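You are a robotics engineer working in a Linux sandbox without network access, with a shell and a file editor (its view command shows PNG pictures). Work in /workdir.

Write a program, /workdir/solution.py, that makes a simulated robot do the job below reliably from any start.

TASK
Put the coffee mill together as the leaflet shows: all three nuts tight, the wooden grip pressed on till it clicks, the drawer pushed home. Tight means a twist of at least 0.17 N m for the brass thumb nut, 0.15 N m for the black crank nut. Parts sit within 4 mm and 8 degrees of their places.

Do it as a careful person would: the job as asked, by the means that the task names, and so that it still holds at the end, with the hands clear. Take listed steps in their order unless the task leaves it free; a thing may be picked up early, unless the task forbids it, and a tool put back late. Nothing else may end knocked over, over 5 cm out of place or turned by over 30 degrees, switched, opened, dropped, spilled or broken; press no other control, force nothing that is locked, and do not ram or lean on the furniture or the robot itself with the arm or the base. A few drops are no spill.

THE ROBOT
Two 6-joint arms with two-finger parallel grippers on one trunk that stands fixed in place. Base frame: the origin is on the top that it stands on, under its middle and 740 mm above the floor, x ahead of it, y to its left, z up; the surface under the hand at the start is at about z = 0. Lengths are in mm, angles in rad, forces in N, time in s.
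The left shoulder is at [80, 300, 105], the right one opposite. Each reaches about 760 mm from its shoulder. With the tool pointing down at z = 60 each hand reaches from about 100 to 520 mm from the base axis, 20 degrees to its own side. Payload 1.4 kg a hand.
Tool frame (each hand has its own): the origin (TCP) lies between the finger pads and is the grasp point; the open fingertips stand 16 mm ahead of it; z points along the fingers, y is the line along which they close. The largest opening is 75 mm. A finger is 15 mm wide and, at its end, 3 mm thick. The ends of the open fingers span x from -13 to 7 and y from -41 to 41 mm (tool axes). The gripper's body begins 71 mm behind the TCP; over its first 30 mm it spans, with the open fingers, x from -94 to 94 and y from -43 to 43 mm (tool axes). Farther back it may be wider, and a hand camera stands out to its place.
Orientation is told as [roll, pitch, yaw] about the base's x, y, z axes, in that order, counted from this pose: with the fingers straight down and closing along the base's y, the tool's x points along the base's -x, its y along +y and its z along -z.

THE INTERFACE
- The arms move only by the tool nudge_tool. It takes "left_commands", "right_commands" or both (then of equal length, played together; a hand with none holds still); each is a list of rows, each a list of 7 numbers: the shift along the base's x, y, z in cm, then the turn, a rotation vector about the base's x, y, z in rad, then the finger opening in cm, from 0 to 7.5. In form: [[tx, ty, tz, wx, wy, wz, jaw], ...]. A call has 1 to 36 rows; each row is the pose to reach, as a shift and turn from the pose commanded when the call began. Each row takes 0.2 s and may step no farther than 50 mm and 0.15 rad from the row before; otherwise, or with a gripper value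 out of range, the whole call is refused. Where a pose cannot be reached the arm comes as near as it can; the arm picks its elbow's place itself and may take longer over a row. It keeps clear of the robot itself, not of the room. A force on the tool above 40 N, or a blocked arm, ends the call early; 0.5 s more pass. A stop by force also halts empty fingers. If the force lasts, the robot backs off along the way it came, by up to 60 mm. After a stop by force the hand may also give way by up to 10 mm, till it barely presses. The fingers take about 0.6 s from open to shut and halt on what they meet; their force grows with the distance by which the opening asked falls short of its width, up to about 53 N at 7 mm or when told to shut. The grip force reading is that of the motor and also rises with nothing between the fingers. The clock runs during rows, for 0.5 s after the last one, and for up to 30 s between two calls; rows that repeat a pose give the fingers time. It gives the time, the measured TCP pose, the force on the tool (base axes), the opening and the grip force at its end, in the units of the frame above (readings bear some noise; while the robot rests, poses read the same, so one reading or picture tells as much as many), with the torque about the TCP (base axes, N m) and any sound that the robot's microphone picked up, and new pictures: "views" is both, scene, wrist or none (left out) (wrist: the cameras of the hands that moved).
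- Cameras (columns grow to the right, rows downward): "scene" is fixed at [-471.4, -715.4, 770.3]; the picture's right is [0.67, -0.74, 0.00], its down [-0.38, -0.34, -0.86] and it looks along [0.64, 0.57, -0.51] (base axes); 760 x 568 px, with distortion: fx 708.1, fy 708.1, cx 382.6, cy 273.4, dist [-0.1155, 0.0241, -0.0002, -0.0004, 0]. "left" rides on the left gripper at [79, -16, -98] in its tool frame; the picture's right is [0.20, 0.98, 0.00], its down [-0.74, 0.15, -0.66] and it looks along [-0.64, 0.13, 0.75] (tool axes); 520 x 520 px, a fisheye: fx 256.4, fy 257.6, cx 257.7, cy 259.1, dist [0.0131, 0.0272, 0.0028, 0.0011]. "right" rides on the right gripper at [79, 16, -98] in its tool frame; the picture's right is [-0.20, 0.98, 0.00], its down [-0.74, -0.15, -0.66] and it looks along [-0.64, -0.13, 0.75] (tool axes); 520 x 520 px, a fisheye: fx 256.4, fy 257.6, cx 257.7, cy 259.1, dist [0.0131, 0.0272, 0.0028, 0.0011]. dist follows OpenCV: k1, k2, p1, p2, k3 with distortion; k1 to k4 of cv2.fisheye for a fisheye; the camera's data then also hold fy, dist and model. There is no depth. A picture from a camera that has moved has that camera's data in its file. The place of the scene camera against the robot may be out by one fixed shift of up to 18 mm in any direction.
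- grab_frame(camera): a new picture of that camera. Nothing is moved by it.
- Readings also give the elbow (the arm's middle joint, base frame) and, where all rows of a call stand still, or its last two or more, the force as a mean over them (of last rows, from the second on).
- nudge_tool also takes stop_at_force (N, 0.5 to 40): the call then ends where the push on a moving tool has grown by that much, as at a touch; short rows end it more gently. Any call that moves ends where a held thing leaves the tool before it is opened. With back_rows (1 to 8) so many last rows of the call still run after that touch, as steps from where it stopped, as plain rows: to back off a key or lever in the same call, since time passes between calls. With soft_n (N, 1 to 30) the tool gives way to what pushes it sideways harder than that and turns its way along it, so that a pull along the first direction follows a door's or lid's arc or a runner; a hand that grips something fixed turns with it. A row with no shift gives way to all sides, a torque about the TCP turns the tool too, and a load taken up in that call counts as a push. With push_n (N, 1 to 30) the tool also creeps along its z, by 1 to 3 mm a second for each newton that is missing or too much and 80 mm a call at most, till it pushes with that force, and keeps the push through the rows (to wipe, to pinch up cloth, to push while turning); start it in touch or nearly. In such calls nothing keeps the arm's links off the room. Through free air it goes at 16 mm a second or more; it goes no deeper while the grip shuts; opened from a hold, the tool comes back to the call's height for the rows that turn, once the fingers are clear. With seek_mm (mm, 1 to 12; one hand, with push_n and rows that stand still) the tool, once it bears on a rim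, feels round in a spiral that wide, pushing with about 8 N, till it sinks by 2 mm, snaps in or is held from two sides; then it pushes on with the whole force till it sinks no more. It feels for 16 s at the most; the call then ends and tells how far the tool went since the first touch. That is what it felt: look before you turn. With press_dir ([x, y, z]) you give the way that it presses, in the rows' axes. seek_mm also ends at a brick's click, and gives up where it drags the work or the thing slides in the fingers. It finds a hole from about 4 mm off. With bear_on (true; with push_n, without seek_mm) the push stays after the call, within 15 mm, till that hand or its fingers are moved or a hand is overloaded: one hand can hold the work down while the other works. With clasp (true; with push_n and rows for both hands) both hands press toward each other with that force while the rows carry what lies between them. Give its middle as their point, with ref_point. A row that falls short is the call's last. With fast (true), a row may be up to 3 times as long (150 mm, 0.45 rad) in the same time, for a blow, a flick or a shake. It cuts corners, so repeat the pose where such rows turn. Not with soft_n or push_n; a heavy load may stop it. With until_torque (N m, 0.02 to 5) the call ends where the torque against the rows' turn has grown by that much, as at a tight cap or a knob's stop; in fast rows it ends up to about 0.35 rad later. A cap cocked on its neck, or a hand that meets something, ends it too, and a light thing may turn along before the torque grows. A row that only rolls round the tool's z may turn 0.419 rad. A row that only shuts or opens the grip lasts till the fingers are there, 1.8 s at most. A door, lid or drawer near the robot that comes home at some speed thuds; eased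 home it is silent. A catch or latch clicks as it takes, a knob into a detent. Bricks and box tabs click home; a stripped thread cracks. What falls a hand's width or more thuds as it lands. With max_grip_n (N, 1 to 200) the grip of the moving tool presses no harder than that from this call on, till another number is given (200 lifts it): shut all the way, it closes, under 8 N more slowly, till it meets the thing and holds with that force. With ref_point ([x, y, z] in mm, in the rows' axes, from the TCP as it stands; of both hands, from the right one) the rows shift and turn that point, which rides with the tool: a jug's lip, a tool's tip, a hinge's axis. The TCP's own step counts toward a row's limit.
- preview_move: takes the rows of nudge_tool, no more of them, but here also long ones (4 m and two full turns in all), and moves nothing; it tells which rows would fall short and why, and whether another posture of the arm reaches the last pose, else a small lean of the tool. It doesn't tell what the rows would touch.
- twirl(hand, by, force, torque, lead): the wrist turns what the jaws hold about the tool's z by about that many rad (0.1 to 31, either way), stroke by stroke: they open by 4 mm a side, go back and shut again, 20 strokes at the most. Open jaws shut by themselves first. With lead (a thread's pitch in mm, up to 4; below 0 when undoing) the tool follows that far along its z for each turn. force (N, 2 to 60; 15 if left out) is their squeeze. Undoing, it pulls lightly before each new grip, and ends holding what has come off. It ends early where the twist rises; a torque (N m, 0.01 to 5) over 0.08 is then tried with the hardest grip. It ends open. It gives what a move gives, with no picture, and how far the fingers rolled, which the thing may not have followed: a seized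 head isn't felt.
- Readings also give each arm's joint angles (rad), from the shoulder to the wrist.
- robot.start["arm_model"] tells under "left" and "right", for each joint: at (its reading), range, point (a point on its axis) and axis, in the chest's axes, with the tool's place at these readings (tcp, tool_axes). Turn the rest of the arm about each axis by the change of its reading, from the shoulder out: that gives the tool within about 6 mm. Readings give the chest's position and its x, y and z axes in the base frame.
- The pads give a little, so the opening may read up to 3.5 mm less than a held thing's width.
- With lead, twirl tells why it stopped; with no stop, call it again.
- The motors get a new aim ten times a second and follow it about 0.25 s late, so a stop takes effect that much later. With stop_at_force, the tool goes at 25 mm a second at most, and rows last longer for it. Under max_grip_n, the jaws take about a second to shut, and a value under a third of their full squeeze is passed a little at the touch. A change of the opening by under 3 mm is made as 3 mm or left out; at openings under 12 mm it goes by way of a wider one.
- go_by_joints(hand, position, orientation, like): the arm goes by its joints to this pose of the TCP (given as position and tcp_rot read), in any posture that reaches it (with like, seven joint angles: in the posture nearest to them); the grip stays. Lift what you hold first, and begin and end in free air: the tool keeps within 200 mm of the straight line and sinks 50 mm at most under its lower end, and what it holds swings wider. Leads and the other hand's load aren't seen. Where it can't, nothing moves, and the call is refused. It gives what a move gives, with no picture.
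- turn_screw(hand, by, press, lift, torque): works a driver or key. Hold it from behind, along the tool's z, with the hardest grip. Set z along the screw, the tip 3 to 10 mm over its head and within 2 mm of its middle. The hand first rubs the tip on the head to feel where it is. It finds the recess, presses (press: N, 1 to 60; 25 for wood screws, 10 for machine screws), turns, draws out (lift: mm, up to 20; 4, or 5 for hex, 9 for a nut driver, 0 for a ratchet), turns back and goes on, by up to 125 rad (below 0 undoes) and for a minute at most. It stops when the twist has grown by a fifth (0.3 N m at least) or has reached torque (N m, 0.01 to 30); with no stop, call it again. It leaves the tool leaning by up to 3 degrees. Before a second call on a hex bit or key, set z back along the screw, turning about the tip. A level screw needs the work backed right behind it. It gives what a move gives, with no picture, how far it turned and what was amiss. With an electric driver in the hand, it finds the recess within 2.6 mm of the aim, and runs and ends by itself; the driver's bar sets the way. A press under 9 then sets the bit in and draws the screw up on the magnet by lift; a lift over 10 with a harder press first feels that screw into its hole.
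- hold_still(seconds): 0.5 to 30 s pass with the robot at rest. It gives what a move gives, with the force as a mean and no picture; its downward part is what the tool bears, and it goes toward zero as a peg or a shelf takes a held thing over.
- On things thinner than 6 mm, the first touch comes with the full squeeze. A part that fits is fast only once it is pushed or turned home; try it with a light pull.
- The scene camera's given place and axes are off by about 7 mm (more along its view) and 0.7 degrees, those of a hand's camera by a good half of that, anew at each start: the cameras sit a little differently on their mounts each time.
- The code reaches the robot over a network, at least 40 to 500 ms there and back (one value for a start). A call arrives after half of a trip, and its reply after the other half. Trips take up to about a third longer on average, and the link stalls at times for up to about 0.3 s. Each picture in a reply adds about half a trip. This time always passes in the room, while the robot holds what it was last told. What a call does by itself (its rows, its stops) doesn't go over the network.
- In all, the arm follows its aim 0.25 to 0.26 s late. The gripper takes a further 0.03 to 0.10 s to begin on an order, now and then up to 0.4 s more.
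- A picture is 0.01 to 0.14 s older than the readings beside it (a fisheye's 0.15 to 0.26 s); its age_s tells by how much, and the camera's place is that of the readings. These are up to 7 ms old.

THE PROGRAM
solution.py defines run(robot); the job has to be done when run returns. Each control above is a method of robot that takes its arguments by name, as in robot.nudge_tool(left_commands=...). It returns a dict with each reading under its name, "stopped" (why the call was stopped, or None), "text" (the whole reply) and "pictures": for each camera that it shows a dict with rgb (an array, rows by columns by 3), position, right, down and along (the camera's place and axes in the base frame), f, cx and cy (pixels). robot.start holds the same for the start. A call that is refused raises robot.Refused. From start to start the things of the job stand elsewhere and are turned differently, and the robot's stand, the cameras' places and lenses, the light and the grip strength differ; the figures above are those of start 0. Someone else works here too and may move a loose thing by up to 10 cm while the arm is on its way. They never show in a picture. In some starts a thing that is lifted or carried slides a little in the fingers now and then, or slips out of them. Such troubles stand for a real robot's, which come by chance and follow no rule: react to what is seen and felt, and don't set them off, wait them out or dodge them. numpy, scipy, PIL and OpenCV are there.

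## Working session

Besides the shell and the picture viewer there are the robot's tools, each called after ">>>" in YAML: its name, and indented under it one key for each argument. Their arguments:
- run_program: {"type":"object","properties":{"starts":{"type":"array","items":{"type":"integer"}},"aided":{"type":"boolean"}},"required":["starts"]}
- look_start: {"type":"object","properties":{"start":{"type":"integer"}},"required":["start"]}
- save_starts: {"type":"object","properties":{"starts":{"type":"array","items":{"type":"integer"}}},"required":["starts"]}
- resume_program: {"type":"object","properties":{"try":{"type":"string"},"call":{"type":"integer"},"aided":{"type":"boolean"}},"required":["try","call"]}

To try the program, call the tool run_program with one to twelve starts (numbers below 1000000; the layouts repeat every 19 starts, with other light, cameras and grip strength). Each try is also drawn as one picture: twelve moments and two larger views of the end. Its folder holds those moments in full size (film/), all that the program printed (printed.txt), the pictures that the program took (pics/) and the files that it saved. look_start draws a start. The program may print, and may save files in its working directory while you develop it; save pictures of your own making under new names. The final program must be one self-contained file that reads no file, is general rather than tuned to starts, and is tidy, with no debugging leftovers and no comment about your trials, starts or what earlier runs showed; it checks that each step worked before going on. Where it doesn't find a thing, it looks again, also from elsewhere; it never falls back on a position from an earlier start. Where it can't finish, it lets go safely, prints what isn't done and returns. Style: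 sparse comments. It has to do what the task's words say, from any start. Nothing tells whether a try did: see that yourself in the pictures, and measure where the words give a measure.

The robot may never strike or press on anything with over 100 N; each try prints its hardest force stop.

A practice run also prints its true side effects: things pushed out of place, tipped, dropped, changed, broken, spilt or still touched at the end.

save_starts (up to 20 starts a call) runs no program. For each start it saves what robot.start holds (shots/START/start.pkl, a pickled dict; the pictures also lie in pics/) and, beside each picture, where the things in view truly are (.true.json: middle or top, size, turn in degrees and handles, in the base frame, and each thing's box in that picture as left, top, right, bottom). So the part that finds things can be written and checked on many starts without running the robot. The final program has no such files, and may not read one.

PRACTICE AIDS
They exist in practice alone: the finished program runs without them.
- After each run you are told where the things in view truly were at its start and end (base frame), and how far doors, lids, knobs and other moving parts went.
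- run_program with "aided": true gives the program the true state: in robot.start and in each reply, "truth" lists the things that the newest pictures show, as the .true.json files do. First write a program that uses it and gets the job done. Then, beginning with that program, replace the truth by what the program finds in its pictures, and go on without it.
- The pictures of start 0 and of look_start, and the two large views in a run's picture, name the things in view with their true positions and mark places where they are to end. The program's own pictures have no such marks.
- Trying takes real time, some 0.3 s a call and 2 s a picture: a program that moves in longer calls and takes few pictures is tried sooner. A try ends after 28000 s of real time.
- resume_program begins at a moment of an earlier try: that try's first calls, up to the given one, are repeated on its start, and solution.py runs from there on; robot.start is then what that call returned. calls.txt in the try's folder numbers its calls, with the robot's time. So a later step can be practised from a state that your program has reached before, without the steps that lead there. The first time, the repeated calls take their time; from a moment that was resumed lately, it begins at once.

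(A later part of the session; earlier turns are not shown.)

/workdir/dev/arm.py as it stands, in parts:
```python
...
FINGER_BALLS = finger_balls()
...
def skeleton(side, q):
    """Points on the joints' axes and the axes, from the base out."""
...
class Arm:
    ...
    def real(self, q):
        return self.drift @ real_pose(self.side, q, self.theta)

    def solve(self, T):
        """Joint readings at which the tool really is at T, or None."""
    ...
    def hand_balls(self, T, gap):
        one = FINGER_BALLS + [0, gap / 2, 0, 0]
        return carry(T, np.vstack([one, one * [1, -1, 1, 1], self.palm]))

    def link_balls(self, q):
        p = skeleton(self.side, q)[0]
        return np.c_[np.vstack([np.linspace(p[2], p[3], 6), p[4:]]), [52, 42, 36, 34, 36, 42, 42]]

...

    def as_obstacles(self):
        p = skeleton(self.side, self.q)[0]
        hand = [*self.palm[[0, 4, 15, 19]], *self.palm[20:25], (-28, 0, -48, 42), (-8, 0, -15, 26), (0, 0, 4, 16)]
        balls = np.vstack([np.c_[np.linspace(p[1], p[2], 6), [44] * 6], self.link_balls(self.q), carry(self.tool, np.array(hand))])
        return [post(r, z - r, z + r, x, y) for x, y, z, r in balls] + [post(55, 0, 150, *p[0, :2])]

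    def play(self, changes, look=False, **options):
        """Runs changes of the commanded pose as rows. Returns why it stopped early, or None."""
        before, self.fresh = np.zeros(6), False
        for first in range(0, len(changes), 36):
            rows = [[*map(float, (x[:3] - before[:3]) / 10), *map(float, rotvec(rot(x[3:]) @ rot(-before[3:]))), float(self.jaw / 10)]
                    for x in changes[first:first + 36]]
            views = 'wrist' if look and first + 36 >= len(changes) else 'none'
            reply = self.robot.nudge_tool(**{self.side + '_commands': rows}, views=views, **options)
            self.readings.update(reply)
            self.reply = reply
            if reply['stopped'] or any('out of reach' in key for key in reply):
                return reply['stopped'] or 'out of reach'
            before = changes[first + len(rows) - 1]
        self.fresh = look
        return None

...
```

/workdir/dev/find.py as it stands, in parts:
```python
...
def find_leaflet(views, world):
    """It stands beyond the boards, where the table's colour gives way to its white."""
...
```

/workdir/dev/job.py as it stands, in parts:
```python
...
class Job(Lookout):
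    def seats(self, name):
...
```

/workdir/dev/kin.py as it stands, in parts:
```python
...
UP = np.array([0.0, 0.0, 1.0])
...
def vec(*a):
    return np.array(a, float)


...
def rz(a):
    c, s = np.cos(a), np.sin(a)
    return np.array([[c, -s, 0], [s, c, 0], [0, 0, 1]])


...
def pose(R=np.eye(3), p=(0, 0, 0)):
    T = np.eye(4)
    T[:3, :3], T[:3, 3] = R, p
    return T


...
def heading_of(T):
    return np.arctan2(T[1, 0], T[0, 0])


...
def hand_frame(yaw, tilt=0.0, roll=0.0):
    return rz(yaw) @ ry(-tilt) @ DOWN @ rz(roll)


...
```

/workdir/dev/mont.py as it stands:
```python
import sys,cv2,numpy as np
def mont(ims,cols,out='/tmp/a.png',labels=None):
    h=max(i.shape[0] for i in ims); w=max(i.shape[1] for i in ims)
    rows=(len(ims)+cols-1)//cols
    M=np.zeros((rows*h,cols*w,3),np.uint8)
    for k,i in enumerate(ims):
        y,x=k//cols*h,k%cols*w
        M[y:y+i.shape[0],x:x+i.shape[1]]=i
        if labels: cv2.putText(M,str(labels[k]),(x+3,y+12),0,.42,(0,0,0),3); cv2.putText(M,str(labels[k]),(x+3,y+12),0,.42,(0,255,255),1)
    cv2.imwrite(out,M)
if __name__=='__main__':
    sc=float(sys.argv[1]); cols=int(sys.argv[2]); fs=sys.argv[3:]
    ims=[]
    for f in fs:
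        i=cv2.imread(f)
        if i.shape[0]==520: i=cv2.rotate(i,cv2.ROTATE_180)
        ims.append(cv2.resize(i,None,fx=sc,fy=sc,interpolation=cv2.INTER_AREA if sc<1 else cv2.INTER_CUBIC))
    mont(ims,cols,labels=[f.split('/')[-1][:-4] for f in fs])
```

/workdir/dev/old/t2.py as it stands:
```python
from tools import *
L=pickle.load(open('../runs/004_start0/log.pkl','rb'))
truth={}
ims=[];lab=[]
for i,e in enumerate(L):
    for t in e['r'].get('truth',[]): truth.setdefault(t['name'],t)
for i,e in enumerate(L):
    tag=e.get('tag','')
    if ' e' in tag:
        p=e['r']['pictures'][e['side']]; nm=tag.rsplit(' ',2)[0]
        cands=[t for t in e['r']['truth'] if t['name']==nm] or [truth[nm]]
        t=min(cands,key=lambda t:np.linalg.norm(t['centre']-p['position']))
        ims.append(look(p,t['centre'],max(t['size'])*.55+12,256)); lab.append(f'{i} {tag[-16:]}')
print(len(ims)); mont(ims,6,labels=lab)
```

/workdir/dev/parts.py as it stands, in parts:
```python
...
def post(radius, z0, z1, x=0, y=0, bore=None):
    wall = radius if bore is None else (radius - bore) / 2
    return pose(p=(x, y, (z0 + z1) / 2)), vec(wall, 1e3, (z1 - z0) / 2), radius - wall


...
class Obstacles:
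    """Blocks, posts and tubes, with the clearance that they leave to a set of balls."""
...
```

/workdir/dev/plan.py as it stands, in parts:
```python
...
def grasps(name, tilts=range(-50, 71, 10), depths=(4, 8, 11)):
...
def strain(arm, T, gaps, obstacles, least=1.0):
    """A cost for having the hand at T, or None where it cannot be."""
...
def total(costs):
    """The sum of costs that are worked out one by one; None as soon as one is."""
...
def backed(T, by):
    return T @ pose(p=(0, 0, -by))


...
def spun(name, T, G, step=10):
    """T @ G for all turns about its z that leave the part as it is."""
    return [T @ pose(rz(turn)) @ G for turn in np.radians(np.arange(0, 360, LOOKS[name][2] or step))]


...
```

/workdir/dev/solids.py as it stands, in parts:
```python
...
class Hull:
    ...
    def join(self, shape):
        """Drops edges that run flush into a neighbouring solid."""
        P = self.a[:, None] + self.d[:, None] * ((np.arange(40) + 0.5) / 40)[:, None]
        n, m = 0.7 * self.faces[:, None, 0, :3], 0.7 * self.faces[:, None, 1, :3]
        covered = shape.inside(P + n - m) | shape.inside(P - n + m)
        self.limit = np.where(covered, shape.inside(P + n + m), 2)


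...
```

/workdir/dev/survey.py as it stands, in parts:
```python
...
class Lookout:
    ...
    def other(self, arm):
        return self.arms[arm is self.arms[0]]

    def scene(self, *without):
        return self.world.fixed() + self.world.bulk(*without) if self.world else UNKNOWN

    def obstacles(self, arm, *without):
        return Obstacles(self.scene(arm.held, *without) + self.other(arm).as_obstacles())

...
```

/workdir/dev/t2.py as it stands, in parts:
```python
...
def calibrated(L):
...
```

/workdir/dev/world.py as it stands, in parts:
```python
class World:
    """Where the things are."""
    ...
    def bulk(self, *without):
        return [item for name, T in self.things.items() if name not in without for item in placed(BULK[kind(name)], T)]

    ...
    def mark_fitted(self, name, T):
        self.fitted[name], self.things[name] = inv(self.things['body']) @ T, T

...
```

```bash
cd /workdir
cat dev/job.py; ls runs | tail -3
```

```text
# Height of each part's seat on the mill, the heights above it at which it must be lined up, and from how high it is let fall.
Seat = namedtuple('Seat', 'height gates drop')
SEATS = dict(
    ring=Seat(83.9, [4], 0), spindle=Seat(62, [38, 9], 0), hopper=Seat(83.5, [89, 44, 13], 0), nut=Seat(88.7, [8], 0),
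    bush=Seat(125.3, [47, 25, 9], 0), cover=Seat(135.6, [37, 6], 0), crank=Seat(150.3, [22, 10], 0), washer=Seat(162.5, [10], 4.5),
    cap=Seat(165.3, [7], 0), grip=Seat(161.3, [18], 0))
LEAD_IN = 2.5
PITCH = 1.0


class Job(Lookout):
    def seats(self, name):
        T = pose(p=UP * SEATS[kind(name)].height)
        if name == 'hopper':
            T = T @ pose(rz(np.pi / 4))
        if kind(name) == 'nut':
            T = shifted(T, STUDS[int(name[3]) - 1])
        if name == 'grip':
            return self.world.things['crank'] @ pose(p=(85.2, 0, 11))
        return self.world.things['body'] @ T

    def plan(self, name, goals, way, arms=None, **options):
        obstacles = Obstacles(self.scene(name))
        return plan_carry(arms or self.arms, kind(name), self.world.things[name], goals, dict.fromkeys(self.arms, obstacles), way, **options)

    def pick(self, name, plan):
        arm, world, width = self.use(plan.arm), self.world, plan.grasp.width
        was = world.things[name]
        arm.jaw = min(width + 36, 75)
        arm.travel(arm.solve(backed(plan.pick, 40)), self.obstacles(arm), look=True)
        if (self.observe(arm, **{name: world.leeway(kind(name), was) * 0.5}).score[name] or 0) < 0.3:
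            raise Trouble(f'the {kind(name)} is no longer there')
        T = shifted(plan.pick, middle(name, world.things[name]) - middle(name, was))
        if LOOKS[kind(name)][2]:
            T = world.things[name] @ inv(was) @ plan.pick
        arm.jaw = opened(width)
        arm.line(backed(T, 16))
        arm.line(T, 4)
        arm.settle(T, 2.0, 2)
        arm.set_jaw(0, 40, look=True)
        #D note('gripped', name, arm.gap, width, change(T, arm.tool))
        if not width - 4.5 < arm.gap < width + 2:
            arm.set_jaw(opened(width))
            arm.line(backed(T, 40))
            raise Trouble(f'the {kind(name)} was missed')
        self.observe(arm, **{name: world.leeway(kind(name), was) * 0.5})
        part = world.things.pop(name)
        part = min(spun(kind(name), part, np.eye(4), 2), key=lambda U: apart(U @ plan.grasp.pose, arm.tool)[1])
        arm.held, arm.grasp = name, inv(part) @ arm.tool
        arm.grasp = arm.grasp @ pose(p=(0, apply(inv(arm.grasp), plan.grasp.pose[:3, 3])[1], 0))
        #D note('in hand', change(inv(plan.grasp.pose), inv(arm.grasp)), apply(inv(arm.tool) @ part, plan.grasp.pose[:3, 3])[1])
        arm.line(shifted(arm.tool, UP * 35), 7)
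        return arm

    def bring(self, name, turns=(0,), **options):
        world, free = self.world, SEATS[kind(name)].gates[0]
        self.locate(name)
        plan = self.plan(name, [self.seats(name) @ pose(rz(turn), UP * SEATS[kind(name)].drop) for turn in turns], UP * (free + 10), **options)
        if plan is None:
            raise Trouble(f'there is no way to carry the {kind(name)}')
        #D note('plan', name, plan.arm.side, plan.cost, np.degrees(np.arccos(-plan.pick[2, 2])), np.degrees(np.arccos(-plan.place[2, 2])), plan.grasp.pose[:3, 3])
        spin = pose(rz(heading_of(inv(self.seats(name)) @ plan.place @ inv(plan.grasp.pose))))
        arm = self.pick(name, plan)

        def aim(height):
            return shifted(self.seats(name) @ spin @ arm.grasp, UP * height)

        arm.travel(arm.solve(aim(free + 14)), self.obstacles(arm), look=True)
        self.observe(arm, False, 1, search=True)
        return arm, aim, plan

    def line_up(self, arm, aim, height):
        """Comes down to a height above the seat, correcting sideways by what the pictures show."""
        for above in (3, 1.5, 0.5, 0):
            arm.line(aim(height + above), 4, look=True)
            self.observe(arm, False, 0.3)
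            off = change(aim(height), arm.tool)
            #D note('   off', off)
            if np.hypot(*off[:2]) < 0.6:
                break

    def insert(self, arm, aim, gates, end):
        """Lowers the held part through its gates, feeling for the opening where it is held up."""
        for gate, next_ in zip(gates, [g + 5 for g in gates[1:]] + [end - 3]):
            self.line_up(arm, aim, gate + 2)
            for _ in range(3):
                stop = arm.slide(aim(next_), 2, stop_at_force=7)
                height = change(aim(0), arm.tool)[2]
                #D note('   down', bool(stop), change(aim(0), arm.tool), arm.get('contact_force'))
                if not stop or height < end + 2:
                    break
                self.seek(arm)

    def seek(self, arm, force=6, width=4):
        stop = arm.stay(push_n=force, seek_mm=width, press_dir=[0, 0, -1])
        #D note('   seek', stop, [(k, v) for k, v in arm.reply.items() if 'touch' in k], arm.reply['clock'])
        return stop

    def let_go(self, arm, name, aim):
        arm.set_jaw(max(arm.jaw, opened(arm.gap, 4)))
        seat = self.seats(name)
        self.world.mark_fitted(name, seat @ pose(rz(heading_of(inv(seat) @ arm.part))))
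        arm.held = None

    def screw_on(self, name, obstacles):
        centre = self.seats(name)[:3, 3]

        def effort(arm, T, grasp):
            angle = span(arm, T, centre, grasp.width, obstacles)
            return 9 / angle if angle > 0.7 else None

        arm, aim, plan = self.bring(name, choices=grasps(kind(name), range(10, 50, 5), [8]), extra=effort)
        width, stroke = plan.grasp.width, span(arm, plan.place, centre, plan.grasp.width, obstacles)
        #D note('stroke', stroke)
        self.line_up(arm, aim, SEATS[kind(name)].gates[0] + 2)
        arm.slide(aim(2), 2, stop_at_force=7)
        #D note('   down', change(aim(0), arm.tool), arm.get('contact_force'))
        self.seek(arm)
        #D note('   sought', change(aim(0), arm.tool), arm.get('contact_force'))
        height, angle = SEATS[kind(name)].gates[0] - LEAD_IN, span(arm, aim(5), centre, width, obstacles)
        arm.grasp = plan.grasp.pose
        for k in range(int(55 / stroke)):
            centre, sink = self.seats(name)[:3, 3], angle / 2 / np.pi * PITCH
            stop = arm.swing(centre, -angle, sink + 0.8 if k else -1.0, until_torque=0.12)
            #D note('   turn', k, stop and stop[:30], (arm.part @ pose())[:3, 3] - centre, arm.get('contact_force'), arm.get('torque')[2], arm.gap)
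            height, angle = max(height - sink, 0), stroke
            arm.set_jaw(opened(width))
            back = wrap(heading_of(aim(0) @ inv(arm.tool)) - stroke / 2) + stroke / 2
            arm.trace([moved(aim(height), vec(0, 0, 0, 0, 0, -a), centre) for a in np.linspace(back, 0, int(abs(back) / 0.11) + 2)])
            arm.settle(aim(height), 1.5, 1)
            arm.set_jaw(0, 60 if stop else 15)
            if stop:
                break
        #D arm.snap(); note('   seated', [t[:4] for t in truth(self, 'nut') if t[0][2] > 50]); checkpoint(self, 'seated')
        stop = arm.swing(centre, -min(stroke, 1.0), step=0.028, until_torque=0.3)
        #D note('   tight', stop, heading_of(aim(0) @ inv(arm.tool)), arm.get('torque'))
        arm.jaw = opened(width)
        self.let_go(arm, name, aim)
        arm.line(shifted(arm.tool, UP * 30), 7, look=True)
        #D note('   after', [t[:4] for t in truth(self, 'nut') if t[0][2] > 50])
        self.observe(arm, False, **{name: vec(0.7, 0.7, 4, 0.05, 0.05, 0.05)})

    def put_on(self, name, **options):
        arm, aim, _ = self.bring(name, **options)
        seat = SEATS[kind(name)]
        self.insert(arm, aim, seat.gates, seat.drop + 3 * bool(seat.drop))
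        self.let_go(arm, name, aim)
        arm.line(shifted(arm.tool, UP * 30), 7, look=True)
        self.observe(arm, False, **{name: vec(0.7, 0.7, 4, 0.05, 0.05, 0.05)})


def run(robot):
    job = Job(robot)
    #D job = resumed(job)
    if not job.world:
        job.survey()
    for name in ['ring', 'spindle', 'hopper']:
        if name not in job.world.fitted:
            #D checkpoint(job, name)
            job.put_on(name)
    #D checkpoint(job, 'end')
023_start3
024_start3
025_start3
```

```bash
cd /workdir/runs/025*; python ../../dev/mont.py 0.7 4 o0437*.png o0451*.png o0455*.png o0467*.png
```

```text
(no output)
```

View /tmp/a.png

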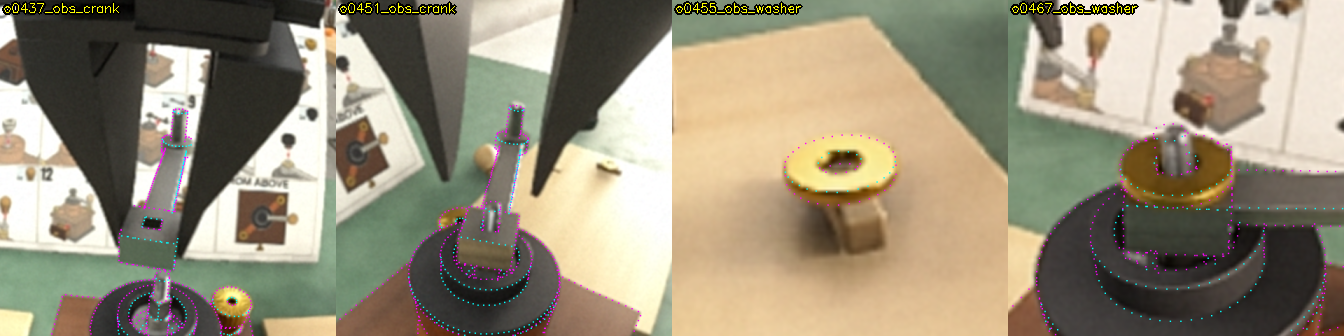

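```bash
cd /workdir/dev; python - <<'E'
s=open('arm.py').read()
a=s.index("    def as_obstacles"); b=s.index("    def play(")
s=s[:a]+'''    def bulk(self, q, gap):
        """The arm as an obstacle for the other one."""
        p = skeleton(self.side, q)[0]
        balls = np.vstack([np.c_[np.linspace(p[1], p[2], 6), [44] * 6], self.link_balls(q), self.hand_balls(self.real(q), gap) + [0, 0, 0, 6]])
        return [post(r, z - r, z + r, x, y) for x, y, z, r in balls] + [post(55, 0, 150, *p[0, :2])]

'''+s[b:]
open('arm.py','w').write(s)
s=open('survey.py').read()
s=s.replace("        return Obstacles(self.scene(arm.held, *without) + self.other(arm).as_obstacles())","        other = self.other(arm)\n        return Obstacles(self.scene(arm.held, *without) + other.bulk(other.q, other.gap))")
open('survey.py','w').write(s)
E
cat > t14.py <<'E'
from t2 import *
def mill_world(L,upto):
    arms,views,tr,B,objs=calibrated(L); w=World(B); w.things['leaflet']=find_leaflet(views,w).pose; w.things['body']=objs[0][1]
    job=Job.__new__(Job); job.world=w; job.arms=arms
    for n in upto: w.mark_fitted(n,job.seats(n))
    return job,objs
if __name__=='__main__':
  print(len(FINGER_BALLS))
  for L in map(int,sys.argv[1:]):
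    job,_=mill_world(L,'ring spindle hopper nut1 nut2 bush cover crank washer'.split()); w=job.world; body=w.things['body']
    print(L,body[:2,3].astype(int),int(np.degrees(heading_of(body)))); t0=time.time()
    seat=job.seats('cap'); c=seat[:3,3]
    for B in job.arms:
        A=job.other(B); out=[]
        for h in range(-180,180,30):
            w.mark_fitted('crank',pose(rz(np.radians(h)),c-15*UP)); crank=w.things['crank']; o=Obstacles(job.scene()); c2=[]
            for hd in (0,-18,18,-35,35):
                for tilt in (40,55,70,85):
                    R=hand_frame(np.radians(180+hd),np.radians(tilt)); T=crank@pose(R,vec(85.2,0,6)-R@vec(0,0,4))
                    k=total(strain(B,U,[28],o,1.5) for U in (T,backed(T,45)))
                    if k is not None: c2.append((k+(hd/35)**2+((tilt-85)/30)**2,hd,tilt,T))
            if not c2: continue
            k,hd,tilt,T=min(c2,key=lambda a:a[0]); o2=Obstacles(job.scene()+B.bulk(B.solve(T),28)); best=(0,0)
            for g in grasps('cap',(15,25,35),[8]):
                ok=[strain(A,U,[28,42],o2,2) is not None for U in spun('cap',seat,g.pose)]
                run=max(len(x) for x in ''.join('01'[a] for a in ok*2).split('0'))
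                best=max(best,(run*10,-int(np.degrees(np.arccos(-g.pose[2,2]))+.5)))
            out.append('%d:(%d,%d)%d/%d'%(h,hd,tilt,best[0],-best[1]))
        print('   block',B.side,*out)
E
(OMP_NUM_THREADS=1 python t14.py 0 1 2 3 5 7 > /tmp/o1 & OMP_NUM_THREADS=1 python t14.py 9 11 13 15 17 18 > /tmp/o2; wait); cat /tmp/o1 /tmp/o2
```

```text
52
0 [276  27] -84
   block right -150:(0,85)130/15 -120:(0,70)150/25 -90:(0,70)150/25 -60:(-18,70)150/25
   block left -180:(-18,40)20/35 60:(18,55)130/25 90:(18,70)130/25 120:(18,70)130/25 150:(0,70)110/25
1 [246 120] -73
   block right -150:(18,40)40/35 -120:(0,70)140/25 -90:(0,85)150/25 -60:(-18,85)150/25
   block left -180:(-18,40)20/35 90:(18,40)70/35 120:(0,40)70/35 150:(0,40)40/35
2 [256 120] -89
   block right -180:(18,40)10/35 -150:(18,40)40/35 -120:(0,85)140/15 -90:(0,85)150/25 -60:(-18,85)150/25
   block left -180:(-18,55)80/35 90:(18,40)70/35 120:(0,40)70/35 150:(0,40)40/35
3 [266  75] -92
   block right -150:(18,85)140/15 -120:(0,70)150/25 -90:(0,85)160/25 -60:(-18,70)160/25
   block left -180:(-18,70)90/35 90:(18,70)120/35 120:(0,55)120/35 150:(0,70)110/35
5 [325 116] -22
   block right -180:(18,55)60/35 -150:(0,70)90/25 -120:(0,85)130/25 -90:(0,85)130/25 -60:(-18,70)130/25
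   block left -180:(-18,70)70/35 -150:(-18,55)30/35 90:(18,70)90/35 120:(0,70)90/35 150:(18,70)80/35
7 [311 169] -89
   block right -180:(18,55)60/25 -150:(18,85)130/15 -120:(0,85)140/15 -90:(0,85)150/25 -60:(-18,85)150/25
   block left -180:(-18,55)40/35 -150:(-18,40)0/0 120:(18,55)50/35 150:(0,40)0/0
52
9 [207 122] -91
   block right -120:(0,70)130/15 -90:(0,85)130/15 -60:(-18,85)130/15
   block left 150:(-18,40)60/35
11 [298  65] -176
   block right -180:(18,40)10/35 -150:(18,85)120/25 -120:(0,70)130/25 -90:(0,85)140/25 -60:(-18,70)140/25
   block left -180:(-18,70)90/35 90:(18,70)130/35 120:(0,85)130/35 150:(0,70)110/35
13 [323 126] -89
   block right -180:(18,55)60/35 -150:(18,85)110/35 -120:(0,85)130/35 -90:(0,85)140/35 -60:(-18,70)140/35
   block left -180:(-18,70)70/35 -150:(-18,55)30/35 90:(18,55)90/35 120:(0,70)90/35 150:(18,70)80/35
15 [351  10] 81
   block right -180:(18,85)90/35 -150:(0,70)100/35 -120:(0,70)130/35 -90:(-18,85)130/35 -60:(-18,55)130/35
   block left -180:(-18,85)80/35 90:(18,85)130/35 120:(0,70)120/35 150:(0,70)90/25
17 [222  71] 131
   block right -150:(18,40)50/35 -120:(0,70)140/15 -90:(0,85)140/15 -60:(-18,70)140/15
   block left -180:(-18,55)100/35 90:(18,55)140/35 120:(0,40)80/35 150:(-18,55)130/35
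18 [277 137] 9
   block right -180:(18,40)0/0 -150:(18,55)90/25 -120:(0,85)140/15 -90:(0,85)140/15 -60:(-18,85)140/15
   block left -180:(-18,55)70/35 90:(18,40)60/35 120:(0,55)100/35 150:(18,55)70/35
```

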